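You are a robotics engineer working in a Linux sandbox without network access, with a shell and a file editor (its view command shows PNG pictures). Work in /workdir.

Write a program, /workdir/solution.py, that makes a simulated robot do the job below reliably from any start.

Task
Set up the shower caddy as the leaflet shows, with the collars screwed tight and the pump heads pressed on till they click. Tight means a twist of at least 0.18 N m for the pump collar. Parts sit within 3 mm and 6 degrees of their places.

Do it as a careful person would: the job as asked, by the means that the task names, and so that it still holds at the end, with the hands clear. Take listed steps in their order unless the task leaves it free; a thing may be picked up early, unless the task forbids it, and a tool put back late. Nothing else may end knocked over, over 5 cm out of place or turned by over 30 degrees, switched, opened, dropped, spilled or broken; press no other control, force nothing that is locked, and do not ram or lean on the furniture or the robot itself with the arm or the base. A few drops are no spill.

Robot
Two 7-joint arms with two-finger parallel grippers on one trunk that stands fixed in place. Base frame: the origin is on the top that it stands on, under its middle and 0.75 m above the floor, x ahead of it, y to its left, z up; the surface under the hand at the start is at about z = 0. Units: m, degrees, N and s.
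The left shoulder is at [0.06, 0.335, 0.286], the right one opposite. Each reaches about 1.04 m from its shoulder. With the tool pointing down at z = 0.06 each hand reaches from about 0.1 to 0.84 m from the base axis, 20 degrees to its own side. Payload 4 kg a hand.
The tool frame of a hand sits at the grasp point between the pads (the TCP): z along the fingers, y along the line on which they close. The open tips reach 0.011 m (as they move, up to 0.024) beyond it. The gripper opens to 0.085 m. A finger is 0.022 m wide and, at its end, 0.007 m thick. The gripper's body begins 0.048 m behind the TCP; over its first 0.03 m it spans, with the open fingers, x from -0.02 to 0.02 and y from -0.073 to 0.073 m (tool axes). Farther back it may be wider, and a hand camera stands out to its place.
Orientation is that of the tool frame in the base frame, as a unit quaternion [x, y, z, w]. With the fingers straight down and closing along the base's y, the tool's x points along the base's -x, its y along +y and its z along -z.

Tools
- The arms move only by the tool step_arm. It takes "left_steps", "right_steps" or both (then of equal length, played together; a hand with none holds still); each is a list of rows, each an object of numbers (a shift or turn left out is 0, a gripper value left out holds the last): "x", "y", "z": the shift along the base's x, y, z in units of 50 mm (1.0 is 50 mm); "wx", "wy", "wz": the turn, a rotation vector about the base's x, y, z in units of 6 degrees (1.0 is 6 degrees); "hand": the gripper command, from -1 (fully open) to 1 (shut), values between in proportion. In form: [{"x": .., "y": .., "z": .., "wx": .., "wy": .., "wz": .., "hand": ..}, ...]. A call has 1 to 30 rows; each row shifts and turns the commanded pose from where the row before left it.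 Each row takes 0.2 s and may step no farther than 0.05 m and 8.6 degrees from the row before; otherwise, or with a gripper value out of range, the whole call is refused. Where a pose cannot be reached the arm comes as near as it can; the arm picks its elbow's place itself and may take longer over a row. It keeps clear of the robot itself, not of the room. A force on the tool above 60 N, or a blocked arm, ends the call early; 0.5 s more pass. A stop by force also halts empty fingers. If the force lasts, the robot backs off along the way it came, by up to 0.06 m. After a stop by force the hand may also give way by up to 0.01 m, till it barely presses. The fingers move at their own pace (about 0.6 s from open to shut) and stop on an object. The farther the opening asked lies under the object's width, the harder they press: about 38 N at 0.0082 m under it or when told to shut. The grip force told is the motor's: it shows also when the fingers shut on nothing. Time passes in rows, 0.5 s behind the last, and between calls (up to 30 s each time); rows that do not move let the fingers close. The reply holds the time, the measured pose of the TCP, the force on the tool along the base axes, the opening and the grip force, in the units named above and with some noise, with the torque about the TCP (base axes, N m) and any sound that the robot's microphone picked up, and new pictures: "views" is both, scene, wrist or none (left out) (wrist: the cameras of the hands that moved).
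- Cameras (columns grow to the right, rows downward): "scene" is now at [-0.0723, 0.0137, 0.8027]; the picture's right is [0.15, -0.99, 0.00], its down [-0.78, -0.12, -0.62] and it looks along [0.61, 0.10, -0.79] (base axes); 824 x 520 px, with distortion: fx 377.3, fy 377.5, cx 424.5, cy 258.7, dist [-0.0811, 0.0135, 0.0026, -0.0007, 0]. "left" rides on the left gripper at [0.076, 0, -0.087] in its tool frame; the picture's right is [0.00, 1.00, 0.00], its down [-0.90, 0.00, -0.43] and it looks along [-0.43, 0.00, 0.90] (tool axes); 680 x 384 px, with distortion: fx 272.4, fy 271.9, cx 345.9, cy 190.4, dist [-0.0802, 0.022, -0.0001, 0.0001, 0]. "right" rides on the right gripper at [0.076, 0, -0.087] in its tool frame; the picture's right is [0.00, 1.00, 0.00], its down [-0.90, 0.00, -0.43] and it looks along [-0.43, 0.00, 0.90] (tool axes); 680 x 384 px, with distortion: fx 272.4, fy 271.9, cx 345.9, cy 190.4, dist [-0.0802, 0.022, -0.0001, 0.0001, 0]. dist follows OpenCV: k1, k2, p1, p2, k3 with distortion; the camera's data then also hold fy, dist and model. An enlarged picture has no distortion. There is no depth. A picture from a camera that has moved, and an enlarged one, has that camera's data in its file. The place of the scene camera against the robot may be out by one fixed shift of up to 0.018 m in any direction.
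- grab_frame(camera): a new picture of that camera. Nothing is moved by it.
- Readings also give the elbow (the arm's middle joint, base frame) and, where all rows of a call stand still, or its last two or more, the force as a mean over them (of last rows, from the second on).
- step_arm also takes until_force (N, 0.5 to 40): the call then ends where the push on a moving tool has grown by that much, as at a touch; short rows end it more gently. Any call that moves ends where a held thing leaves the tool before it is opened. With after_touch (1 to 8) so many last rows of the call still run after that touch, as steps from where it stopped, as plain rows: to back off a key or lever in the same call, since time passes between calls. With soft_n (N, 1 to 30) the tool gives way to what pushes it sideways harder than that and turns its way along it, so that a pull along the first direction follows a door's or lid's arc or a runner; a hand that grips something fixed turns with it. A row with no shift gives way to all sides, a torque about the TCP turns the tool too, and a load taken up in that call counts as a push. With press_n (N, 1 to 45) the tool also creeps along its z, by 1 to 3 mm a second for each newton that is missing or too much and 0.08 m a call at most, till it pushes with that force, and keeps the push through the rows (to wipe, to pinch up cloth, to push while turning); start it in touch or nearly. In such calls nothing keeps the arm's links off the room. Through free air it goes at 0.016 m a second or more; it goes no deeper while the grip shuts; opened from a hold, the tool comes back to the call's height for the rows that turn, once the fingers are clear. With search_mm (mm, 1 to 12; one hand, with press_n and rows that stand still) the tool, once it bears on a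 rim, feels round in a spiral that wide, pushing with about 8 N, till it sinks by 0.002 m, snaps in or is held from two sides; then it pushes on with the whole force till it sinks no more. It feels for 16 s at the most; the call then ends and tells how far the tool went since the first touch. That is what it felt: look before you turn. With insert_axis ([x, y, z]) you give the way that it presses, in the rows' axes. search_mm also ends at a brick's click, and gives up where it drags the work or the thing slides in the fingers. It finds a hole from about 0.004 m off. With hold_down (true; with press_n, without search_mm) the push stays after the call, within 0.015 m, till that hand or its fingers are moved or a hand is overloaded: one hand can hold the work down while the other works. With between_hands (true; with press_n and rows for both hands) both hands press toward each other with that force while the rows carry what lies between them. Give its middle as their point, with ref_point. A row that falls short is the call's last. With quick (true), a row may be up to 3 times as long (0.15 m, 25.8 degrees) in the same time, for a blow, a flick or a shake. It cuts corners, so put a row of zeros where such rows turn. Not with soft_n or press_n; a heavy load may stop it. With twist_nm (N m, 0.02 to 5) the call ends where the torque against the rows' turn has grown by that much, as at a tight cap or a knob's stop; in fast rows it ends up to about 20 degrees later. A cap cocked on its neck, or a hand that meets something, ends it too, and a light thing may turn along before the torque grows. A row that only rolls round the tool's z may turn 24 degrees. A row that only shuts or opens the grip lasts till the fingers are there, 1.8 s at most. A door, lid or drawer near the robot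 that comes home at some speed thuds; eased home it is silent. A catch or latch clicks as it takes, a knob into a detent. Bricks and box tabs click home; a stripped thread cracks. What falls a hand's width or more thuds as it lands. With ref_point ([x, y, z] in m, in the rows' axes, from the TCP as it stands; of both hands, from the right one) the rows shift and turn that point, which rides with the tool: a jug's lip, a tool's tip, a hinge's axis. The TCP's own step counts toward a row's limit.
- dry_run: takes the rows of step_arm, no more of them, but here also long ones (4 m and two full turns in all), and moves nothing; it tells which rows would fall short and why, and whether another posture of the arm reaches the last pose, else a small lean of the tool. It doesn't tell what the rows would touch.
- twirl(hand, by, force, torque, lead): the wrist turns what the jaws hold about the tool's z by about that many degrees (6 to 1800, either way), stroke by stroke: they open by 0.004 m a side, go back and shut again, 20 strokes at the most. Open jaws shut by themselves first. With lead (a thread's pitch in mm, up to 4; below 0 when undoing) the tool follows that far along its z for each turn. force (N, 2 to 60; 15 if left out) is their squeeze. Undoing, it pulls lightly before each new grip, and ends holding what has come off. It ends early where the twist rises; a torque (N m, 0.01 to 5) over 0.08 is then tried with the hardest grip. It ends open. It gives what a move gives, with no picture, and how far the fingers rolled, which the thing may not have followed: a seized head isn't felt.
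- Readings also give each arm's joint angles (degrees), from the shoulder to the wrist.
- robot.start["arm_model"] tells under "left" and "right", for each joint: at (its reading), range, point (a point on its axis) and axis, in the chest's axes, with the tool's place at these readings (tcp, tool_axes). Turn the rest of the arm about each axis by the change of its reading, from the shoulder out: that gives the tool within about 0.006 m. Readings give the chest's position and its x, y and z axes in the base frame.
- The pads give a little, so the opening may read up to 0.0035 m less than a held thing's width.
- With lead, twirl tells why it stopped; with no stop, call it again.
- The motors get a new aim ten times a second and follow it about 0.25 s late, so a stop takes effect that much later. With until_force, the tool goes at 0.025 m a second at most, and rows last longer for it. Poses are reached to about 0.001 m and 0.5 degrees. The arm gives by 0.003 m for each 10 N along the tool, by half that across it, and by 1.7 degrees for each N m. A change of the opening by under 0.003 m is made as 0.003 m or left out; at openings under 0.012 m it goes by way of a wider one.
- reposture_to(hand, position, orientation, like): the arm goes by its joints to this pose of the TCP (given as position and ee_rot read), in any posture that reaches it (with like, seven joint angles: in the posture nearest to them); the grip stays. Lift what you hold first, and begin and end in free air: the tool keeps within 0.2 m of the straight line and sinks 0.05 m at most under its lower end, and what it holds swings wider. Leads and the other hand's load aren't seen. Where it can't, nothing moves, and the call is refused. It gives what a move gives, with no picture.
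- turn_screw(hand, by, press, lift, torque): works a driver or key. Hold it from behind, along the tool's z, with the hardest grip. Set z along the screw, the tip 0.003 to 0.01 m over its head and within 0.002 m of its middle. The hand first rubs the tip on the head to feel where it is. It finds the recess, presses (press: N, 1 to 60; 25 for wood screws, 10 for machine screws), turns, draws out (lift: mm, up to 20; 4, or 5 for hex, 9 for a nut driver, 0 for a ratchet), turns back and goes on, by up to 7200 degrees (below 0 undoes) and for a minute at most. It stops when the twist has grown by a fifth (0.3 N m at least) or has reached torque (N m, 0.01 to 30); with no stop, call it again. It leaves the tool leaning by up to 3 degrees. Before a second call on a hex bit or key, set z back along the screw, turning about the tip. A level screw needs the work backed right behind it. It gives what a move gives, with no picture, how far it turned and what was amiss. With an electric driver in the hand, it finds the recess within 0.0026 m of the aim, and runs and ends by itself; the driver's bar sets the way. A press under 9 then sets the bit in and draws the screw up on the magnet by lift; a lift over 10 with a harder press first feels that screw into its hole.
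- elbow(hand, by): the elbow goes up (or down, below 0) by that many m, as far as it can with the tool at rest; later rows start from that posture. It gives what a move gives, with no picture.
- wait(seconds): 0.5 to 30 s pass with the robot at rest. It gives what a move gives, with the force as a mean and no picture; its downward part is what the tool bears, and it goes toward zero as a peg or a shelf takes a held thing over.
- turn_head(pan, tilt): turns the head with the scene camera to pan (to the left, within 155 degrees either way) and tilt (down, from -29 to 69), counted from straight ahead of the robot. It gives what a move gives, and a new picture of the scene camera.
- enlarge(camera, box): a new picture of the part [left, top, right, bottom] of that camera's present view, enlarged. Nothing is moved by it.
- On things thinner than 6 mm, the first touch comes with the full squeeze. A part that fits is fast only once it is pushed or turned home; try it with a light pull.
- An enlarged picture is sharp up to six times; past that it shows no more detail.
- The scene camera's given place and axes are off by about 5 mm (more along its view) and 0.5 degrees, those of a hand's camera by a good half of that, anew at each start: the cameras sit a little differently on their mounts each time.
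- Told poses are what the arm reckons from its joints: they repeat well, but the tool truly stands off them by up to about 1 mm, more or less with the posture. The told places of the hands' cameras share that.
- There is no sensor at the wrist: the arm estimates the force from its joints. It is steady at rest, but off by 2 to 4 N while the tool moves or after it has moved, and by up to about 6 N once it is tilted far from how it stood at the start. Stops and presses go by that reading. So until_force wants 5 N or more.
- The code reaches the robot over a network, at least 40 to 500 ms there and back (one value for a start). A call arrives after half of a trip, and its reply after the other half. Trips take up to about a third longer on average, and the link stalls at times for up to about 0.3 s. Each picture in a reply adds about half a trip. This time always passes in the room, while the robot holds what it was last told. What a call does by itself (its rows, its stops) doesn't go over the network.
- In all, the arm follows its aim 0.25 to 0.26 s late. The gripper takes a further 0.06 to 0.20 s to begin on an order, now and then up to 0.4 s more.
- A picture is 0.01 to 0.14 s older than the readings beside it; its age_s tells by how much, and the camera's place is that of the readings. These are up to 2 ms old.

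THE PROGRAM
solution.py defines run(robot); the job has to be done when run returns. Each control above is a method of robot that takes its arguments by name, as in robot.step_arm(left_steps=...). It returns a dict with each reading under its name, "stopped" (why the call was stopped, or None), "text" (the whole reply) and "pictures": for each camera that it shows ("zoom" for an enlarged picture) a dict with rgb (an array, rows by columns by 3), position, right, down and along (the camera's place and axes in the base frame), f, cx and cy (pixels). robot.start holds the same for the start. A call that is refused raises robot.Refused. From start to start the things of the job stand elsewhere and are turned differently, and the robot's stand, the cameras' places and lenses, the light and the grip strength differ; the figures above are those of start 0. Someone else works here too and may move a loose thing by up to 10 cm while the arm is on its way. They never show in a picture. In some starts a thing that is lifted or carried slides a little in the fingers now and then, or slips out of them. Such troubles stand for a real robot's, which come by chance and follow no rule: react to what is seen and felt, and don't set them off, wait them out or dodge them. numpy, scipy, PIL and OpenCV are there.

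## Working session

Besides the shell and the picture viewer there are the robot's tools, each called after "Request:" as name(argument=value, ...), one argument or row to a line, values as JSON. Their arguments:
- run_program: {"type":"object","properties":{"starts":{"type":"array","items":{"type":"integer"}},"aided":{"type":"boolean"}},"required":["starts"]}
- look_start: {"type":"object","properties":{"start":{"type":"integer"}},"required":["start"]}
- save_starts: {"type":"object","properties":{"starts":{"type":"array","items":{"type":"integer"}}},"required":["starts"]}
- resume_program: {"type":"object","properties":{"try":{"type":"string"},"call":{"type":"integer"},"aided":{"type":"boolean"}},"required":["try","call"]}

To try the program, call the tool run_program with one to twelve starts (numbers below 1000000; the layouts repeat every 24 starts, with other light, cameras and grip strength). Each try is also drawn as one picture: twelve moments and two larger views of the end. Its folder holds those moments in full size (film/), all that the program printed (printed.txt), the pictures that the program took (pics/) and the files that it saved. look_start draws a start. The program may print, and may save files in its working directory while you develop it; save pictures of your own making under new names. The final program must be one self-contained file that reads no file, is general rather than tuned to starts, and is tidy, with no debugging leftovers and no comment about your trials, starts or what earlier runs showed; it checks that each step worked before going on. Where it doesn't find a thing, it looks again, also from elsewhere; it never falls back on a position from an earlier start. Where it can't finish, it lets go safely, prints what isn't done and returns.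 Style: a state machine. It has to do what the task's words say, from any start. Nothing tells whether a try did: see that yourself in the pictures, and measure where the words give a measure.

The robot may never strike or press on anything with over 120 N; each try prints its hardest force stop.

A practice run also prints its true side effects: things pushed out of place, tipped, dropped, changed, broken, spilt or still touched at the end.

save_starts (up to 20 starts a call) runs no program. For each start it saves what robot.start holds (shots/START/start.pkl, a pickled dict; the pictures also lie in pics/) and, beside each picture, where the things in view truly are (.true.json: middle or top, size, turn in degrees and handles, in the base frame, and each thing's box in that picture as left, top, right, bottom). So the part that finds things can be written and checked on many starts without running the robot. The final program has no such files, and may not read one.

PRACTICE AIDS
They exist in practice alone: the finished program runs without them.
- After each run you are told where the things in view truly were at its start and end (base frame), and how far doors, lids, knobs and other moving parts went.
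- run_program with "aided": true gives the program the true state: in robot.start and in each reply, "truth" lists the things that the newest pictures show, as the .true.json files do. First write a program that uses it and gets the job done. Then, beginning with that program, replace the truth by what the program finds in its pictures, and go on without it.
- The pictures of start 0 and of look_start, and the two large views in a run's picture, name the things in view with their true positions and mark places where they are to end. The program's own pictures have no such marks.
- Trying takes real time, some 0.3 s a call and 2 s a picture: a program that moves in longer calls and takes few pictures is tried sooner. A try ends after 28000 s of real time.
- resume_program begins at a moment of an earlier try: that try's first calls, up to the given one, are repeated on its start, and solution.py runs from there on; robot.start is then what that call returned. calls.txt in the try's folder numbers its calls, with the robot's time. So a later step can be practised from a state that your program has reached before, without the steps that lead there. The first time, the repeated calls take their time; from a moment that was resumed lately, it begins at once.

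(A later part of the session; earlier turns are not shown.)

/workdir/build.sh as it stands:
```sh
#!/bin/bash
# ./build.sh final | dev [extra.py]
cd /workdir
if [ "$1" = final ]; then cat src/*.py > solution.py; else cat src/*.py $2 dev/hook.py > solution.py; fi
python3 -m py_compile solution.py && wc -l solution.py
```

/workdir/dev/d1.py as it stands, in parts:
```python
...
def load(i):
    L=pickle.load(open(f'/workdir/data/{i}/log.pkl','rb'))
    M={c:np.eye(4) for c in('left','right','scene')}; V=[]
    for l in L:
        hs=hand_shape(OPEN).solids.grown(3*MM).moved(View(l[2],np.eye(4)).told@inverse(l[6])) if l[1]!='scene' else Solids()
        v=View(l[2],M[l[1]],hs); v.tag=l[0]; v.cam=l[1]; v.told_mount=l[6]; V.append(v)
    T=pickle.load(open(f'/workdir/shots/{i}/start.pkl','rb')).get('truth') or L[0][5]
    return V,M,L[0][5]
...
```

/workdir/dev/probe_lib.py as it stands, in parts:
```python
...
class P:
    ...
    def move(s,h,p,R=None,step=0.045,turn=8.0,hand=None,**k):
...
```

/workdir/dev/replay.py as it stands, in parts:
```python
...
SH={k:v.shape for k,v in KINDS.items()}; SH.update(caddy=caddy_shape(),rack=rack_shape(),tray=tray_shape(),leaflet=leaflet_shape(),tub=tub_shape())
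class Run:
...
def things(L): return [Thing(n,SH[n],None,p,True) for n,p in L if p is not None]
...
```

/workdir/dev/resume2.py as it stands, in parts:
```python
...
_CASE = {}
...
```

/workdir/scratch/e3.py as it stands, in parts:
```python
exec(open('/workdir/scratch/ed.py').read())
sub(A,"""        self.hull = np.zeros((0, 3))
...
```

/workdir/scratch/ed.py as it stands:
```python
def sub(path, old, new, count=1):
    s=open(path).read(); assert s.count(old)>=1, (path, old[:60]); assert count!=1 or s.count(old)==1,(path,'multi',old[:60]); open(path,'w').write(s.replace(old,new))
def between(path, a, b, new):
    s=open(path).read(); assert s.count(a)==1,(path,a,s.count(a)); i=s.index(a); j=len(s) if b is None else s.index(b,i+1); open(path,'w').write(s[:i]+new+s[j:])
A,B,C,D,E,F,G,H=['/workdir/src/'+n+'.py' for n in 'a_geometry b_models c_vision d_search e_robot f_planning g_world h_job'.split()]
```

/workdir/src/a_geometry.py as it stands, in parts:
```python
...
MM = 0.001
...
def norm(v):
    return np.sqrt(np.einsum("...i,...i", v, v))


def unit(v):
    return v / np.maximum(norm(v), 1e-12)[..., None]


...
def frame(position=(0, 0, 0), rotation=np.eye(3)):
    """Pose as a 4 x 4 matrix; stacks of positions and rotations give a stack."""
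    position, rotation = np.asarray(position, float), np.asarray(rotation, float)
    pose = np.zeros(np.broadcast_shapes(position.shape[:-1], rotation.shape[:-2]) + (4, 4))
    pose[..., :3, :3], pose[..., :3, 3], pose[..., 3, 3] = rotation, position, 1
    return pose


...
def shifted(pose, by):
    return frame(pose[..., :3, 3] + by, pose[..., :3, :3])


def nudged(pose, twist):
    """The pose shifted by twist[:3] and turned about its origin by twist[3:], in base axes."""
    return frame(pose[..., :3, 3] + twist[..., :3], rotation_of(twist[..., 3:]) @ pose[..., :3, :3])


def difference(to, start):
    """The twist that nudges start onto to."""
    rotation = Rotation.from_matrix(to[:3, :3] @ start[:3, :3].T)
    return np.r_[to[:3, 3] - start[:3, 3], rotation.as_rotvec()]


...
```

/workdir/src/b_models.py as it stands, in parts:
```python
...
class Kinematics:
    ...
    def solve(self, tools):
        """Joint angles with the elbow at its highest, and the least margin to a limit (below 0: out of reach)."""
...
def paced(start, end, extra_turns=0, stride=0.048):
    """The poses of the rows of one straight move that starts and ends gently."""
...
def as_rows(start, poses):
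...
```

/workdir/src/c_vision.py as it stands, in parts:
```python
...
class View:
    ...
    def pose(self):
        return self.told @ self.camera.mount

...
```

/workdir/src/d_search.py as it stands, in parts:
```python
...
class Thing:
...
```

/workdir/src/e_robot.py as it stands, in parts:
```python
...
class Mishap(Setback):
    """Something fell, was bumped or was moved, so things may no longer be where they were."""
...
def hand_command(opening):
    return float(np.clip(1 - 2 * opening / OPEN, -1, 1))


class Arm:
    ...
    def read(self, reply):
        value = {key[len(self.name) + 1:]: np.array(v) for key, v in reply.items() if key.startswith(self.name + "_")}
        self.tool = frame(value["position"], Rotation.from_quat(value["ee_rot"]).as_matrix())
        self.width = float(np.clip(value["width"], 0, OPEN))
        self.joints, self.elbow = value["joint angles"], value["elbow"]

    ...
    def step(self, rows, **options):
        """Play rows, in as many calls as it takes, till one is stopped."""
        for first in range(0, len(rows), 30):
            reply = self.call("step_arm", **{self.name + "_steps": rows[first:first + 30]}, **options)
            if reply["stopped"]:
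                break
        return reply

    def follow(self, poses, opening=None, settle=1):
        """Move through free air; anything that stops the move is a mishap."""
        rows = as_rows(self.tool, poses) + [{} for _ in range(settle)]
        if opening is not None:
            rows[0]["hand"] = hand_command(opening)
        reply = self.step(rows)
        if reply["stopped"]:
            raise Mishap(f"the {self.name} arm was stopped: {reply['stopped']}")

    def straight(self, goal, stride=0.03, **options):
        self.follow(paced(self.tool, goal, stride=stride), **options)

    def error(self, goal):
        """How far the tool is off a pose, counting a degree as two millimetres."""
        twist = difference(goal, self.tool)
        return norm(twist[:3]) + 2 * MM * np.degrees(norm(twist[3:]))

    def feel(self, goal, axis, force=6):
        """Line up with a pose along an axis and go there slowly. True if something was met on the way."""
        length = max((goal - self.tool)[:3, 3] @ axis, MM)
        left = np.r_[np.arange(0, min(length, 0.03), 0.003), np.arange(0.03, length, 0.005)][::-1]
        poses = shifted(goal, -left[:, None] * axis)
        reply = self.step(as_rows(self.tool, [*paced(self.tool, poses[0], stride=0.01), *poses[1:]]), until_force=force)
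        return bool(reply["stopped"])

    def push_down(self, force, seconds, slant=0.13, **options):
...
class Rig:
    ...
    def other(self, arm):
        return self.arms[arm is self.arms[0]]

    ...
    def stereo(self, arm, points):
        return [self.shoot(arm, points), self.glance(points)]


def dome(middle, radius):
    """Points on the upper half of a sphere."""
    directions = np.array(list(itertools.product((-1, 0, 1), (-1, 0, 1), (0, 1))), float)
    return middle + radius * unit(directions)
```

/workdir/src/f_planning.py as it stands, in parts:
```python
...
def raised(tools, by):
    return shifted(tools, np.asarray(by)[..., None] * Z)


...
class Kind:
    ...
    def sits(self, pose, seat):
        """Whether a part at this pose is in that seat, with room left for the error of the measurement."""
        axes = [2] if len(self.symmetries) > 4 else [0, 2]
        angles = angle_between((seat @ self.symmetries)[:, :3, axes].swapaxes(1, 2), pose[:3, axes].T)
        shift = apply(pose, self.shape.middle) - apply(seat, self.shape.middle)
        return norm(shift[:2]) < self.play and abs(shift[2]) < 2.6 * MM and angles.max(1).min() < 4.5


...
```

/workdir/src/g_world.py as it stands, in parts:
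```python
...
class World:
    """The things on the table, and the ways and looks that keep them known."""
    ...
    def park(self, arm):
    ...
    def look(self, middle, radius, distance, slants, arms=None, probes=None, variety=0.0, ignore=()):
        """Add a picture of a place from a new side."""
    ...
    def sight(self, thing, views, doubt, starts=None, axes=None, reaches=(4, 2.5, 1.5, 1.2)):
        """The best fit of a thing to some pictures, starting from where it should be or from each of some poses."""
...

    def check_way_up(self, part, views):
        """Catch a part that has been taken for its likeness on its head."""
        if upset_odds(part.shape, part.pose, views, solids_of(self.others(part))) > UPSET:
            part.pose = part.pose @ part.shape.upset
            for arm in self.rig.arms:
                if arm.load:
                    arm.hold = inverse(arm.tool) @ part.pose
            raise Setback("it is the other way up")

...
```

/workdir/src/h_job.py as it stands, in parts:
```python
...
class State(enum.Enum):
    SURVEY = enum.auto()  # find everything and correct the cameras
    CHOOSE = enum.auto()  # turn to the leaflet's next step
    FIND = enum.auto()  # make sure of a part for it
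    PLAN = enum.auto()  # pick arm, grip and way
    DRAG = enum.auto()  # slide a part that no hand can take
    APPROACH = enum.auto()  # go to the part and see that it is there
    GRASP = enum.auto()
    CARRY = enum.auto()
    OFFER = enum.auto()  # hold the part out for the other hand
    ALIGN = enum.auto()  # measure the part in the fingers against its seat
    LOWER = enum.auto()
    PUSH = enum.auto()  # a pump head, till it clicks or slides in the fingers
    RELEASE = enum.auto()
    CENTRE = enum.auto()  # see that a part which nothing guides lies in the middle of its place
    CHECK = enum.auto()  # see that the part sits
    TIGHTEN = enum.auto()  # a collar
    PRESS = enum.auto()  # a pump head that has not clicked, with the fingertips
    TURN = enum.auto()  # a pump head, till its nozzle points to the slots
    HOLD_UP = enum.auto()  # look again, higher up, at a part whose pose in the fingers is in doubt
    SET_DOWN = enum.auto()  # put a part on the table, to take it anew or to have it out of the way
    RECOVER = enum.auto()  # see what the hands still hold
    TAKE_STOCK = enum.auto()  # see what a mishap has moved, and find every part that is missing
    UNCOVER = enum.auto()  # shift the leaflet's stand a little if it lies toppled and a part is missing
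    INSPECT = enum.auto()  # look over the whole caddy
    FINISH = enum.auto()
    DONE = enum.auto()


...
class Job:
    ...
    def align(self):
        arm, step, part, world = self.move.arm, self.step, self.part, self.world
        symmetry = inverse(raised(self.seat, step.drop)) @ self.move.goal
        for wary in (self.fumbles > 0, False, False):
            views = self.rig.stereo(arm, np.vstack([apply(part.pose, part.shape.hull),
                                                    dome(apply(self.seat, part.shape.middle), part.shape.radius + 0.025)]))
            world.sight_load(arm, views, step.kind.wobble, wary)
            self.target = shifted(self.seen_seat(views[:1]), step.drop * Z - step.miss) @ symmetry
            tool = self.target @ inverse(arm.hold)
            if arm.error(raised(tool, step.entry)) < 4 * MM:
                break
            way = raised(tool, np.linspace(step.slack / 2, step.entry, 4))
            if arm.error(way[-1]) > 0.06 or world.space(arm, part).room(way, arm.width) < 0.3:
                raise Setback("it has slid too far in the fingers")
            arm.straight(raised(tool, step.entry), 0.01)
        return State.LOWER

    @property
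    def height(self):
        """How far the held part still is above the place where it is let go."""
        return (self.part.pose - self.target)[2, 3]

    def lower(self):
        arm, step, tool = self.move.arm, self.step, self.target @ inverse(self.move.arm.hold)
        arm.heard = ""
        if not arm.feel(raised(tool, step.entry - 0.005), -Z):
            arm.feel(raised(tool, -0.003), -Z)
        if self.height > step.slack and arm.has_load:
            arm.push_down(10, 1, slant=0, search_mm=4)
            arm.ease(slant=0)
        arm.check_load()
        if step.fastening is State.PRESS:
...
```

Request:
resume_program(
  try="039_start125",
  call=304,
  aided=true,
)

```text
start 125: the program ran to its end; ended at 874 s after 26 calls; force stops 0; side effects: pump head is still touched; picture: runs/042_start125/film.png
truly, at the start (base frame, m): shower caddy middle [0.577, -0.014, 0.015], turned -39.0 degrees; refill bottle middle [0.687, -0.305, 0.068], turned -172.0 degrees; pump tube middle [0.293, 0.084, 0.084], turned 134.0 degrees; name plate middle [0.689, -0.223, 0.021], turned 135.0 degrees; refill bottle middle [0.625, -0.236, 0.068], turned 132.0 degrees; pump tube middle [0.241, 0.138, 0.084], turned 134.0 degrees; name plate middle [0.795, -0.329, 0.021], turned 135.0 degrees; refill bottle middle [0.74, -0.427, 0.068], turned 6.0 degrees; pump tube middle [0.189, 0.192, 0.084], turned 134.0 degrees; name plate middle [0.742, -0.276, 0.021], turned 135.0 degrees; drip dish middle [0.859, -0.265, 0.023], turned 135.0 degrees; soap grid middle [0.803, -0.209, 0.02], turned 135.0 degrees; olive soap middle [0.75, -0.156, 0.023], turned 135.0 degrees; hand brush middle [0.327, 0.359, 0.054], turned -29.0 degrees; pump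 collar middle [0.342, 0.096, 0.019], turned 134.0 degrees; pump head middle [0.391, 0.178, 0.032], turned 134.0 degrees
truly, at the end (base frame, m): shower caddy middle [0.577, -0.014, 0.015], turned -39.0 degrees; refill bottle middle [0.487, 0.079, 0.064], turned -129.0 degrees; pump tube middle [0.487, 0.079, 0.086], turned 127.0 degrees; name plate middle [0.689, -0.223, 0.021], turned 135.0 degrees; refill bottle middle [0.546, 0.031, 0.064], turned 52.0 degrees; pump tube middle [0.546, 0.031, 0.086], turned 95.0 degrees; name plate middle [0.795, -0.329, 0.021], turned 135.0 degrees; refill bottle middle [0.603, -0.017, 0.064], turned -38.0 degrees; pump tube middle [0.604, -0.016, 0.086], turned 72.0 degrees; name plate middle [0.742, -0.276, 0.021], turned 135.0 degrees; drip dish middle [0.859, -0.265, 0.023], turned 135.0 degrees; soap grid middle [0.803, -0.209, 0.02], turned 135.0 degrees; olive soap middle [0.75, -0.156, 0.023], turned 135.0 degrees; hand brush middle [0.326, 0.359, 0.054], turned -29.0 degrees; pump collar middle [0.603, -0.017, 0.115], turned 13.0 degrees; pump head middle [0.539, 0.02, 0.173], turned -38.0 degrees
t: 853.9
left_position: [0.5457, 0.0294, 0.1922]
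left_ee_rot: [-0.43, 0.903, 0.002, 0.007]
left_ft_force: [0.9, -1.3, 0.0]
left_mean force: [0.85, -1.33, 0.0]
left_moment: [0.07, 0.14, -0.08]
left_width: 0.0235
left_grip_force: 50.3
left_joint angles: [16.8, 44.4, -31.5, 67.9, 23.4, 73.5, 81.6]
left_elbow: [0.3409, 0.252, 0.589]
right_position: [0.3997, -0.4598, 0.4102]
right_ee_rot: [1.0, -0.002, -0.002, 0.002]
right_ft_force: [-0.5, -1.9, 0.0]
right_mean force: [-0.54, -2.01, -0.05]
right_moment: [0.31, -0.15, -0.15]
right_width: 0.0397
right_grip_force: 0.1
right_joint angles: [-20.3, 6.9, 0.8, 80.2, 0.2, 93.0, 20.8]
right_elbow: [0.105, -0.3518, 0.7041]
chest position: [-0.0002, -0.0002, 0.2858]
chest axes: [[1.0, 0.0, 0.0], [0.0, 1.0, 0.0], [0.0, 0.0, 1.0]]
head pan, tilt: [0.1, 56.0]
[545.7  29.4 192.2]
[545.7  29.4 192.2]
[545.7  29.4 192.2]
[545.7  29.4 192.2]
 t858.9 [545.7  29.4 192.2] [0.7, -1.3, -0.1] 0.0235 49.5 [] 
 t859.6 [545.7  29.4 192.2] [0.8, -1.3, 0.1] 0.0235 50.2 [] 
 t860.4 [545.7  29.4 192.2] [1.1, -1.3, 0.1] 0.0235 50.0 [] 
 t861.1 [545.7  29.4 192.2] [0.8, -1.6, 0.0] 0.0235 50.1 [] 
 t861.9 [545.7  29.4 192.2] [0.8, -1.4, 0.0] 0.0235 49.7 [] 
 t862.6 [545.6  29.2 194.4] [1.0, -1.7, -0.3] 0.0235 50.0 [] 
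 t863.4 [545.5  29.3 196.2] [0.9, -1.9, 0.1] 0.0235 50.3 [] 
 t864.2 [545.6  29.3 198.3] [0.8, -1.9, -1.4] 0.0235 49.4 [] 
 t864.9 [545.8  29.4 200.4] [1.1, -1.1, 0.1] 0.0235 50.0 [] 
 t865.7 [545.6  29.3 202.4] [1.1, -0.3, -1.6] 0.0235 50.4 [] 
 t866.5 [545.7  30.1 204.2] [1.0, -1.1, -1.0] 0.0235 49.7 [] 
 t867.2 [545.9  29.6 206. ] [1.2, -0.1, -0.6] 0.0235 49.2 [] 
 t868.0 [545.6  29.4 208. ] [0.2, 0.1, -1.4] 0.0235 49.1 [] 
 t868.8 [545.6  29.5 205.9] [0.9, -1.4, -1.5] 0.0235 49.2 [] 
 t869.5 [545.4  29.4 203.7] [1.5, 0.1, -1.3] 0.0235 49.4 [] 
 t870.3 [545.5  29.2 202.7] [0.2, 0.2, -2.1] 0.0235 49.7 [] 
 t871.0 [545.7  29.3 200.5] [1.2, -0.2, -1.4] 0.0235 50.0 [] 
 t871.8 [545.4  30.4 197.7] [0.9, -0.1, -0.9] 0.0235 49.7 [] 
 t872.6 [545.7  29.3 196.6] [1.1, -0.4, -0.8] 0.0235 49.9 [] 
 t873.3 [545.8  29.6 193.9] [1.5, -0.8, -0.7] 0.0235 50.3 [] 
 t874.1 [545.7  29.6 191.9] [0.1, -2.4, -0.3] 0.0235 49.8 []
```

```bash
cd /workdir && cat > scratch/e1.py <<'EOF'
exec(open('/workdir/scratch/ed.py').read())
sub(E,'''        self.tool = frame(value["position"], Rotation.from_quat(value["ee_rot"]).as_matrix())
''','''        self.tool = self.commanded = frame(value["position"], Rotation.from_quat(value["ee_rot"]).as_matrix())
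''')
between(E,'''    def follow(self, poses, opening=None, settle=1):''','''    def straight(''','''    def go(self, poses, opening=None, settle=0, **options):
        """Go through some poses; gives why it was stopped. A reading shows the commanded pose only roughly."""
        goal, rows = [self.commanded, *poses][-1], as_rows(self.commanded, poses) + [{} for _ in range(settle)]
        if opening is not None:
            rows[0]["hand"] = hand_command(opening)
        stopped = self.step(rows, **options)["stopped"]
        if not stopped and self.error(goal) < 3 * MM:
            self.commanded = nudged(goal, difference(self.tool, goal) / 3)
        return stopped

    def follow(self, poses, opening=None):
        """Move through free air; anything that stops the move is a mishap."""
        stopped = self.go(poses, opening, settle=1)
        if stopped:
            raise Mishap(f"the {self.name} arm was stopped: {stopped}")

''')
sub(E,'''        reply = self.step(as_rows(self.tool, [*paced(self.tool, poses[0], stride=0.01), *poses[1:]]), until_force=force)
        return bool(reply["stopped"])
''','''        return bool(self.go([*paced(self.tool, poses[0], stride=0.01), *poses[1:]], until_force=force))
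''')
sub(G,'''    def check_way_up(self, part, views):''','''    def misalignment(self, upper, lower):
        """How much farther than supposed one thing stands beside another, and the doubt that is left.

        Each picture that shows both tells this across its line of sight, however its camera sits.
        """
        stiffness, force = np.eye(2) / (1.2 * MM) ** 2, np.zeros(2)
        for view in self.views:
            across = unit(np.cross(upper.middle - view.eye, Z))
            axes, shifts = np.c_[across, np.cross(Z, across), Z], []
            for thing in (upper, lower):
                starts = shifted(thing.pose, np.outer((-2, 0, 2), MM * across))
                finding = self.sight(thing, [view], (2, 0.01, 2, 0.01, 0.01, 0.01), starts, axes, (2.5, 1.5, 1.2, 1.2))
                if finding.support > 0.38:
                    shifts.append((finding.pose - thing.pose)[:3, 3] @ across)
            if len(shifts) == 2:
                stiffness += np.outer(across[:2], across[:2]) / (0.4 * MM) ** 2
                force += across[:2] * (shifts[1] - shifts[0]) / (0.4 * MM) ** 2
        return np.r_[np.linalg.solve(stiffness, force), 0], np.linalg.eigvalsh(stiffness)[0] ** -0.5

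    def check_way_up(self, part, views):''')
sub(H,'''    LOWER = enum.auto()
''','''    AIM = enum.auto()  # measure a pump head against the stem itself
    LOWER = enum.auto()
''')
sub(H,'''            arm.straight(raised(tool, step.entry), 0.01)
        return State.LOWER
''','''            arm.straight(raised(tool, step.entry), 0.01)
        return State.AIM if step.fastening is State.PRESS else State.LOWER

    def aim(self):
        arm, head, world, place = self.move.arm, self.part, self.world, self.target[:3, 3] + 0.01 * Z
        stem = next(step.part for step in self.steps if step.guide is self.step.guide)
        stem.pose = shifted(stem.pose, (self.target - stem.pose)[:3, 3] * (1, 1, 0))
        world.views = self.rig.stereo(arm, dome(place - 0.025 * Z, 0.06))
        shift, doubt = world.misalignment(head, stem)
        for _ in range(2):
            if doubt > 0.65 * MM:
                world.look(place, 0.06, 0.25, (60, 72), [self.rig.other(arm)], variety=3, ignore=[head, stem])
                shift, doubt = world.misalignment(head, stem)
        world.park(self.rig.other(arm))
        self.target = shifted(self.target, shift)
        return State.LOWER
''')
EOF
python3 scratch/e1.py; grep -n "settle" src/*.py; grep -n "def shifted" -A6 src/a_geometry.py; grep -n "def nudged" -A6 src/a_geometry.py; grep -n "def difference" -A6 src/a_geometry.py
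cat > scratch/q13.py <<'EOF'
import os; os.environ['OMP_NUM_THREADS']='1'
exec(open('/workdir/dev/replay.py').read().split("if __name__")[0])
np.set_printoptions(precision=1,suppress=True)
O=pickle.load(open('scratch/q9.pkl','rb')); k=0; E=[]
for d in sorted(set(o['d'] for o in O)):
    run=Run(os.path.basename(d)); L=open(d+'/log.txt').read().split('\n')
    for o,l in zip([o for o in O if o['d']==d],[l for l in L if 'push (18, 1)' in l]):
        n=int(l[1:].split()[0]); S=[r for r in run.R if r[0]=='sight' and r[1]<n]
        h=[r for r in S if r[2]=='head'][-1]
        oth=things(h[5]); tube=min((t for t in oth if t.name=='tube'),key=lambda t:norm((t.pose[:3,3]-o['target'])[:2]))
        tube.pose=shifted(tube.pose,(o['target']-tube.pose[:3,3])*(1,1,0)); head=Thing('head',SH['head'],None,h[4],True)
        w=World.__new__(World); w.fixtures=[]; w.parts=oth+[head]; w.views=[run.view(k) for k in h[8]]
        t0=time.time(); s,dbt=w.misalignment(head,tube); R=h[4][:2,:2]
        if o['th'] and o['tt']:
            hm=o['head'][:3,:3]@np.array([.0105,0,.01])+o['head'][:3,3]
            e=(np.array(o['tt'][0]['centre'])-o['target']-(np.array(o['th'][0]['centre'])-hm))[:2]*1000
            print(d[5:],s[:2]@R*1000,f'sd{dbt*1000:.2f}',e@R,f'{time.time()-t0:.1f}s'); E.append((e@R,e@R-s[:2]@R*1000))
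E=np.array(E); print(np.sqrt((E**2).mean(0)).round(2).tolist())
EOF
python3 scratch/q13.py
```

```text
src/e_robot.py:113:    def go(self, poses, opening=None, settle=0, **options):
src/e_robot.py:115:        goal, rows = [self.commanded, *poses][-1], as_rows(self.commanded, poses) + [{} for _ in range(settle)]
src/e_robot.py:125:        stopped = self.go(poses, opening, settle=1)
73:def shifted(pose, by):
74-    return frame(pose[..., :3, 3] + by, pose[..., :3, :3])
75-
76-
77-def nudged(pose, twist):
78-    """The pose shifted by twist[:3] and turned about its origin by twist[3:], in base axes."""
79-    return frame(pose[..., :3, 3] + twist[..., :3], rotation_of(twist[..., 3:]) @ pose[..., :3, :3])
77:def nudged(pose, twist):
78-    """The pose shifted by twist[:3] and turned about its origin by twist[3:], in base axes."""
79-    return frame(pose[..., :3, 3] + twist[..., :3], rotation_of(twist[..., 3:]) @ pose[..., :3, :3])
80-
81-
82-def difference(to, start):
83-    """The twist that nudges start onto to."""
82:def difference(to, start):
83-    """The twist that nudges start onto to."""
84-    rotation = Rotation.from_matrix(to[:3, :3] @ start[:3, :3].T)
85-    return np.r_[to[:3, 3] - start[:3, 3], rotation.as_rotvec()]
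86-
87-
88-def angle_between(a, b):
029_start58 [ 0.1 -0.6] sd0.43 [ 0.1 -0.6] 0.5s
029_start63 [-0.2 -0.8] sd1.05 [-0.6 -0.5] 0.6s
029_start65 [-0.3 -1. ] sd0.44 [-1.6 -0.9] 0.6s
029_start66 [-1.2 -0.1] sd0.85 [-0.8  0.6] 0.6s
029_start72 [-0.3 -0.3] sd0.49 [ 0.2 -0.4] 0.6s
030_start55 [0.6 0.1] sd0.58 [-0.1  0.7] 0.5s
030_start61 [ 0.3 -0. ] sd0.44 [-0.2 -0.1] 0.5s
030_start73 [ 0.4 -0.4] sd0.39 [ 0.4 -1. ] 0.6s
030_start78 [-0.7 -0.7] sd0.54 [-0.6 -0.3] 0.4s
030_start83 [ 0.1 -0.4] sd0.54 [-0.  -0.3] 0.3s
030_start86 [-0.1 -0.9] sd1.14 [ 0.5 -0.6] 0.4s
030_start87 [-0.4 -0.3] sd1.03 [-1.1 -0.2] 0.3s
031_start100 [-0.2  0.3] sd0.86 [-0.5  0.1] 0.6s
031_start88 [-0.5 -0.6] sd1.01 [-0.7 -0.6] 0.6s
031_start91 [-0.5 -0.5] sd0.53 [0.2 0. ] 0.6s
031_start92 [-0.3 -0.2] sd0.42 [ 0.1 -0.1] 0.6s
031_start93 [-0.8 -0.6] sd0.52 [-1.2 -0.6] 0.5s
031_start94 [ 0.2 -0. ] sd0.52 [-0.3  0. ] 0.3s
031_start98 [-0.3 -0.3] sd0.40 [-0.7 -0.3] 0.4s
034_start100 [-0.3  0.2] sd0.86 [-0.2  0.8] 0.4s
034_start101 [ 0.2 -0.1] sd0.62 [ 0.  -0.2] 0.5s
034_start102 [-0.4  0.2] sd0.55 [-0.6 -0.4] 0.4s
034_start103 [ 0.8 -0.1] sd0.58 [ 1.5 -0.3] 0.4s
034_start104 [-0.1  0.5] sd1.20 [ 0.4 -0. ] 0.4s
041_start125 [-1.6 -0.3] sd0.36 [-1.8 -0.3] 0.8s
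[[0.77, 0.49], [0.48, 0.34]]
```

```bash
cd /workdir && cat > dev/stop3.py <<'EOF'


_after = Job.after
def _af(s, setback):
    s.n1 = getattr(s, 'n1', 0) + 1; r = _after(s, setback)
    return State.DONE if s.n1 > _CASE.get('setbacks', 0) else r
Job.after = _af
EOF
./build.sh dev "dev/resume2.py dev/stop3.py"
```

```text
3126 solution.py
```

Request:
resume_program(
  try="039_start125",
  call=304,
  aided=true,
)

```text
start 125: the program ran to its end; ended at 996 s after 81 calls; force stops 0; side effects: none; picture: runs/043_start125/film.png
truly, at the start (base frame, m): shower caddy middle [0.577, -0.014, 0.015], turned -39.0 degrees; refill bottle middle [0.687, -0.305, 0.068], turned -172.0 degrees; pump tube middle [0.293, 0.084, 0.084], turned 134.0 degrees; name plate middle [0.689, -0.223, 0.021], turned 135.0 degrees; refill bottle middle [0.625, -0.236, 0.068], turned 132.0 degrees; pump tube middle [0.241, 0.138, 0.084], turned 134.0 degrees; name plate middle [0.795, -0.329, 0.021], turned 135.0 degrees; refill bottle middle [0.74, -0.427, 0.068], turned 6.0 degrees; pump tube middle [0.189, 0.192, 0.084], turned 134.0 degrees; name plate middle [0.742, -0.276, 0.021], turned 135.0 degrees; drip dish middle [0.859, -0.265, 0.023], turned 135.0 degrees; soap grid middle [0.803, -0.209, 0.02], turned 135.0 degrees; olive soap middle [0.75, -0.156, 0.023], turned 135.0 degrees; hand brush middle [0.327, 0.359, 0.054], turned -29.0 degrees; pump collar middle [0.342, 0.096, 0.019], turned 134.0 degrees; pump head middle [0.391, 0.178, 0.032], turned 134.0 degrees
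truly, at the end (base frame, m): shower caddy middle [0.577, -0.014, 0.015], turned -39.0 degrees; refill bottle middle [0.487, 0.079, 0.064], turned -129.0 degrees; pump tube middle [0.487, 0.079, 0.086], turned 127.0 degrees; name plate middle [0.689, -0.223, 0.021], turned 135.0 degrees; refill bottle middle [0.546, 0.031, 0.064], turned 51.0 degrees; pump tube middle [0.546, 0.032, 0.086], turned 94.0 degrees; name plate middle [0.795, -0.329, 0.021], turned 135.0 degrees; refill bottle middle [0.604, -0.016, 0.064], turned -39.0 degrees; pump tube middle [0.604, -0.016, 0.086], turned 71.0 degrees; name plate middle [0.742, -0.276, 0.021], turned 135.0 degrees; drip dish middle [0.859, -0.265, 0.023], turned 135.0 degrees; soap grid middle [0.803, -0.209, 0.02], turned 135.0 degrees; olive soap middle [0.75, -0.156, 0.023], turned 135.0 degrees; hand brush middle [0.326, 0.359, 0.054], turned -29.0 degrees; pump collar middle [0.604, -0.016, 0.115], turned 13.0 degrees; pump head middle [0.539, 0.023, 0.155], turned -39.0 degrees
the caddy is set up
```

```bash
cd /workdir; cut -c1-200 runs/043_start125/log.txt | tail -62
```

```text
[17 886s]   held head #[11, 12, 14, 16] firm p0.56 loose p0.57 [-0.1, -0.4, 0.1] [-0.2, -0.8, -0.3] firm (0.68:1.4/0.37:0.9/0.44:1.7/0.61:1.2) TRUE[1.3, -1.1, 1.3] t0 y-39.0
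[17 886s]   sight caddy #[11] d[0.5, -0.1, -0.5] r[-0.0, 0.0, -0.0] p0.82 (0.82:0.6) c0.29 TRUE[1.2, 0.5, -0.7] t0 y-39.0
[17 886s]   sight purple bottle #[11] d[0.2, 0.2, 0.0] r[-0.1, -0.0, 0.7] p0.84 (0.84:0.6) c0.71 TRUE[1.7, 0.1, 0.3] t0 y52.0
[17 886s] STATE aim
[19 886s]   sight head #[18] d[-0.0, 0.0, -0.2] r[-0.0, 0.0, 0.0] p0.69 (0.69:1.4) c0.60 TRUE[1.3, -1.1, 1.5] t0 y-39.0
[19 886s]   sight tube #[18] d[-0.1, 0.0, -1.1] r[0.0, 0.0, -0.0] p0.63 (0.63:0.4) c-0.13 TRUE[1.7, 0.1, -0.3] t0 y95.0
[19 886s]   sight head #[19] d[0.1, -2.7, 1.1] r[-0.0, 0.0, 0.0] p0.75 (0.75:0.9) c0.74 TRUE[1.2, 1.6, 0.2] t0 y-39.0
[19 886s]   sight tube #[19] d[0.0, -1.1, 0.9] r[0.0, 0.0, -0.0] p0.53 (0.53:0.6) c-0.21 TRUE[1.6, 1.2, -2.3] t0 y95.0
[20 891s]   feel met=False tool [546.2, 32.5, 187.5] y-129.4 t179.3 part [545.3, 32.3, 158.0] y-129.4 t0.4 F[1.5, -2.1, -0.3]
[21 893s]     step_arm left {'until_force': 6} stopped in row 5 (left hand): FORCE as the tool got F [-0.6, -3.1, 0.8] w 0.0235
[21 893s]   feel met=True tool [546.1, 32.4, 180.4] y-129.5 t179.4 part [545.5, 32.0, 150.9] y-129.5 t0.3 F[-0.6, -3.1, 0.8]
[22 894s]   push (18, 1) {} tool [546.4, 32.3, 179.2] y-129.4 t179.2 part [545.9, 31.8, 149.7] y-129.4 t0.7 F[-0.5, -2.0, 16.4] M[0.16, 0.06, -0.05] w0.0235 TRUE[-0.0, -0.6, 1.5] t1 y-39.0
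[23 896s]   push (22, 1) {} tool [546.2, 32.2, 178.1] y-129.4 t179.2 part [545.8, 31.7, 148.6] y-129.4 t0.7 F[-2.5, 0.7, 22.0] M[0.07, 0.16, -0.12] w0.0235 TRUE[0.1, -0.5, 1.7] t1 y-39.0
[24 898s]   push (26, 1) {} tool [546.1, 32.4, 176.8] y-129.4 t179.0 part [545.8, 31.8, 147.3] y-129.4 t1.0 F[-2.1, 2.3, 26.0] M[-0.03, 0.25, -0.12] w0.0235 TRUE[0.2, -0.6, 2.0] t1 y-39.0
[25 899s]     step_arm left {'press_n': 30, 'insert_axis': [-0.10952496718874431, 0.0679957215853057, -0.9916556173432378]} heard: snap F [-0.2, 0.9, 27.7] w 0.0235
[25 899s]   push (30, 1) {} tool [546.8, 31.7, 172.5] y-129.4 t178.7 part [546.6, 31.0, 143.0] y-129.4 t1.2 F[-0.2, 0.9, 27.7] M[-0.09, 0.01, -0.12] w0.0235 TRUE[0.4, -0.9, 2.3] t3 y-39.0
[26 901s]   push (2, 1.8, 0.18) {} tool [546.1, 32.3, 172.6] y-129.4 t179.4 part [545.4, 31.9, 143.1] y-129.4 t0.2 F[1.4, -1.3, 2.7] M[-0.04, -0.04, -0.05] w0.0235 TRUE[0.4, -0.7, 3.1] t4 y-39.0
[27 903s]   grip 0.04 w=0.04
[30 904s]   sight head #[29, 30] d[-0.9, -0.6, 2.2] r[-2.2, 3.6, 0.0] p0.68 (0.73:1.5/0.59:1.5) c0.32 TRUE[1.9, 0.9, -1.1] t5 y-39.0
[32 908s]   look [0.54, 0.02, 0.15] #32 eye [0.61, 0.08, 0.38] 4s
[35 916s]   look [0.54, 0.02, 0.15] #35 eye [0.4, 0.13, 0.33] 6s
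[36 916s]   note head [545.0, 29.6, 146.0] y-128.7 t5.0 p0.61 c0.28 s1.79 TRUE[0.7, 0.9, -0.4] t5 y-39.0
[37 916s]   sight caddy #[32, 35, 37] d[0.5, -0.7, 0.3] r[-0.0, 0.1, 0.1] p0.77 (0.82:0.6/0.66:0.6/0.78:1.5) c0.26 TRUE[0.7, 1.2, -1.6] t0 y-39.0
[37 916s] STATE press
[39 925s]     step_arm right {'until_force': 6} stopped in row 10 (right hand): FORCE as the tool got F [1.1, -1.2, 1.3] w 0.0029
[39 925s]   feel met=True tool [545.0, 30.2, 189.5] y50.9 t179.7 part  F[1.1, -1.2, 1.3]
[40 928s]   push (30, 2) {} tool [543.7, 31.1, 187.9] y51.1 t178.5 part  F[-3.1, -2.9, 30.4] M[0.09, 0.17, 0.15] w0.0
[41 930s]   push (45, 2) {} tool [543.7, 31.2, 187.6] y51.0 t177.9 part  F[-6.1, -5.0, 46.6] M[-0.04, 0.21, 0.14] w0.0
[42 933s]   push (45, 2) {} tool [543.8, 31.1, 187.6] y51.0 t177.9 part  F[-6.1, -5.0, 46.7] M[-0.04, 0.19, 0.14] w0.0
[43 935s]     step_arm right {'press_n': 2, 'insert_axis': [-0.1415053893664008, -0.10658053101927968, -0.9841833239736953]} stopped in row 9 (right hand): the held thing left the tool; the commanded 
[43 935s]   push (2, 1.8, 0.18) {} tool [546.0, 31.2, 188.6] y51.0 t179.9 part  F[-1.0, -0.4, 0.6] M[0.06, -0.26, 0.08] w0.002
[47 938s]   sight head #[46, 47] d[1.4, -0.0, -0.4] r[-0.1, 0.4, 0.3] p0.79 (0.75:1.5/0.79:1.4) c0.43 TRUE[-0.3, 1.5, 1.2] t0 y-39.0
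[47 938s] == head right cost 0.8 lean 0 w 24 open 0.04/0.04 from [330.1, 223.1, 21.9] y44.1 t0.0 cpu 0s real 231s
[52 944s]   sight head #[51, 52] d[0.8, 0.4, -0.3] r[0.1, 0.0, 1.3] p0.59 (0.37:1.5/0.78:1.5) c0.42
[53 948s]   feel met=False tool [331.3, 223.1, 49.5] y45.3 t179.7 part  F[-1.9, -0.2, 0.7]
[54 950s]   grip 0 w=0.0235
[60 960s]   held head #[59, 60] firm p0.37 loose p0.62 [3.0, -0.3, -3.7] [7.7, -0.7, 6.1] SLID (0.60:1.3/0.59:0.9)
[62 965s]   look [0.59, -0.03, 0.17] #62 eye [0.71, 0.17, 0.3] 17s
[64 968s]   look [0.59, -0.03, 0.17] #64 eye [0.69, 0.14, 0.36] 10s
[65 972s]   held head #[59, 60, 62, 64] firm p0.33 loose p0.65 [1.5, 2.3, -2.1] [-4.8, 0.8, 7.3] SLID (0.68:1.2/0.37:1.0/0.68:0.9/0.72:0.9)
[65 972s]   sight caddy #[59] d[0.8, 1.1, 0.0] r[-0.0, -0.0, -0.1] p0.80 (0.80:0.6) c0.30 TRUE[-0.0, 0.1, -1.3] t0 y-39.0
[65 972s]   sight orange bottle #[59] d[-0.3, 0.3, -0.0] r[-0.1, -0.0, 0.8] p0.81 (0.81:0.6) c0.46 TRUE[0.8, -0.9, 0.3] t0 y-38.0
[68 976s]   held head #[67, 68] firm p0.63 loose p0.63 [0.1, 0.6, 0.1] [-0.5, 1.1, -1.0] firm (0.70:1.2/0.46:0.8)
[68 976s]   sight caddy #[67] d[-0.2, 0.1, -0.2] r[-0.0, -0.1, -0.0] p0.81 (0.81:0.7) c0.24 TRUE[0.1, -0.0, -1.1] t0 y-39.0
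[68 976s]   sight orange bottle #[67] d[-0.2, 0.3, -0.0] r[-0.1, -0.0, 0.9] p0.81 (0.81:0.6) c0.35 TRUE[0.9, -0.9, 0.3] t0 y-38.0
[68 976s] STATE aim
[70 976s]   sight head #[69] d[-0.1, 0.1, -0.3] r[-0.0, 0.0, 0.0] p0.69 (0.69:1.3) c0.60
[70 976s]   sight tube #[69] d[-0.2, 0.1, -0.5] r[0.0, 0.0, -0.0] p0.63 (0.63:0.3) c-0.17 TRUE[1.1, -0.0, -0.9] t0 y72.0
[70 976s]   sight head #[70] d[-0.0, -1.2, -0.6] r[0.0, -0.0, 0.0] p0.76 (0.76:0.9) c0.71
[70 976s]   sight tube #[70] d[-0.0, -1.5, 0.2] r[-0.0, 0.0, -0.0] p0.60 (0.60:0.5) c-0.34 UNFIT TRUE[1.0, 1.6, -1.6] t0 y72.0
[71 980s]   feel met=False tool [603.5, -15.6, 184.0] y-122.0 t175.4 part [602.5, -16.4, 158.0] y-129.3 t0.4 F[0.0, 0.3, 0.6]
[72 981s]     step_arm right {'until_force': 6} stopped in row 4 (right hand): FORCE as the tool got F [-0.4, -1.9, 0.7] w 0.0232
[72 981s]   feel met=True tool [603.9, -15.5, 179.3] y-122.1 t175.0 part [603.1, -16.2, 153.3] y-129.4 t0.2 F[-0.4, -1.9, 0.7]
[73 983s]   push (18, 1) {} tool [603.7, -15.7, 176.5] y-122.1 t174.5 part [603.2, -16.3, 150.5] y-129.4 t0.8 F[-1.2, -0.9, 16.7] M[0.08, 0.26, -0.08] w0.0232
[74 984s]     step_arm right {'press_n': 22, 'insert_axis': [-0.1112854062118819, -0.0650745338504884, -0.9916556173432378]} heard: snap F [-3.8, -0.6, 20.3] w 0.0232
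[74 984s]   push (22, 1) {} tool [603.5, -15.6, 172.2] y-122.0 t174.4 part [603.1, -16.2, 146.2] y-129.2 t1.1 F[-3.8, -0.6, 20.3] M[0.16, -0.28, 0.07] w0.0232
[75 987s]   push (2, 1.8, 0.18) {} tool [603.9, -15.4, 172.3] y-122.1 t175.2 part [603.1, -16.0, 146.3] y-129.4 t0.2 F[-1.6, 0.2, 3.1] M[0.14, -0.18, 0.08] w0.0232
[76 988s]   grip 0.04 w=0.04
[79 989s]   sight head #[78, 79] d[-0.5, -0.5, 1.5] r[-2.1, -0.2, -0.5] p0.69 (0.75:1.5/0.57:1.2) c0.32
[79 989s] STATE finish
[81 996s]     reposture_to right {}  F [0.2, 0.6, -0.9] w 0.04
[81 996s] END real 372 cpu 28 MB 398
```

```bash
cd /workdir && sed -i "s/peg=2,lost=1)/peg=2,lost=1,setbacks=7)/" scratch/cases.txt && cat scratch/cases.txt
```

```text
[dict(run='039_start125',t=852.8,done=10,until=12,arm=0,peg=1),
 dict(run='039_start123',t=913,done=10,until=12,arm=0,peg=2,lost=1,setbacks=7),
 dict(run='039_start124',t=265,done=2,until=3,arm=1)]
```

Request:
resume_program(
  try="039_start123",
  call=311,
  aided=true,
)

```text
start 123: the program ran to its end; ended at 1158 s after 107 calls; force stops 0; side effects: none; picture: runs/044_start123/film.png
truly, at the start (base frame, m): shower caddy middle [0.495, -0.1, 0.015], turned -14.0 degrees; refill bottle middle [0.407, -0.378, 0.068], turned 92.0 degrees; pump tube middle [0.405, 0.195, 0.084], turned 90.0 degrees; name plate middle [0.48, -0.301, 0.021], turned 92.0 degrees; refill bottle middle [0.406, -0.264, 0.068], turned 131.0 degrees; pump tube middle [0.405, 0.27, 0.084], turned 90.0 degrees; name plate middle [0.484, -0.451, 0.021], turned 92.0 degrees; refill bottle middle [0.375, -0.478, 0.068], turned 27.0 degrees; pump tube middle [0.405, 0.345, 0.084], turned 90.0 degrees; name plate middle [0.482, -0.376, 0.021], turned 92.0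 degrees; drip dish middle [0.606, -0.494, 0.021], turned 110.0 degrees; soap grid middle [0.602, -0.371, 0.02], turned -175.0 degrees; olive soap middle [0.632, -0.28, 0.023], turned 86.0 degrees; hand brush middle [0.347, 0.266, 0.044], turned -131.0 degrees; pump collar middle [0.615, 0.162, 0.019], turned -147.0 degrees; pump head middle [0.54, 0.195, 0.032], turned 90.0 degrees
truly, at the end (base frame, m): shower caddy middle [0.495, -0.1, 0.015], turned -14.0 degrees; refill bottle middle [0.374, -0.056, 0.064], turned 166.0 degrees; pump tube middle [0.375, -0.055, 0.086], turned 80.0 degrees; name plate middle [0.48, -0.301, 0.021], turned 92.0 degrees; refill bottle middle [0.446, -0.073, 0.064], turned 77.0 degrees; pump tube middle [0.446, -0.074, 0.086], turned 61.0 degrees; name plate middle [0.484, -0.451, 0.021], turned 92.0 degrees; refill bottle middle [0.519, -0.091, 0.064], turned 77.0 degrees; pump tube middle [0.52, -0.091, 0.086], turned 34.0 degrees; name plate middle [0.482, -0.376, 0.021], turned 92.0 degrees; drip dish middle [0.606, -0.494, 0.021], turned 110.0 degrees; soap grid middle [0.602, -0.371, 0.02], turned -175.0 degrees; olive soap middle [0.632, -0.28, 0.023], turned 86.0 degrees; hand brush middle [0.347, 0.266, 0.044], turned -131.0 degrees; pump collar middle [0.374, -0.056, 0.115], turned -173.0 degrees; pump head middle [0.444, -0.084, 0.155], turned -14.0 degrees
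head: there is no way to it from where the arms stood
head: it had to be slid along
the caddy is set up
```

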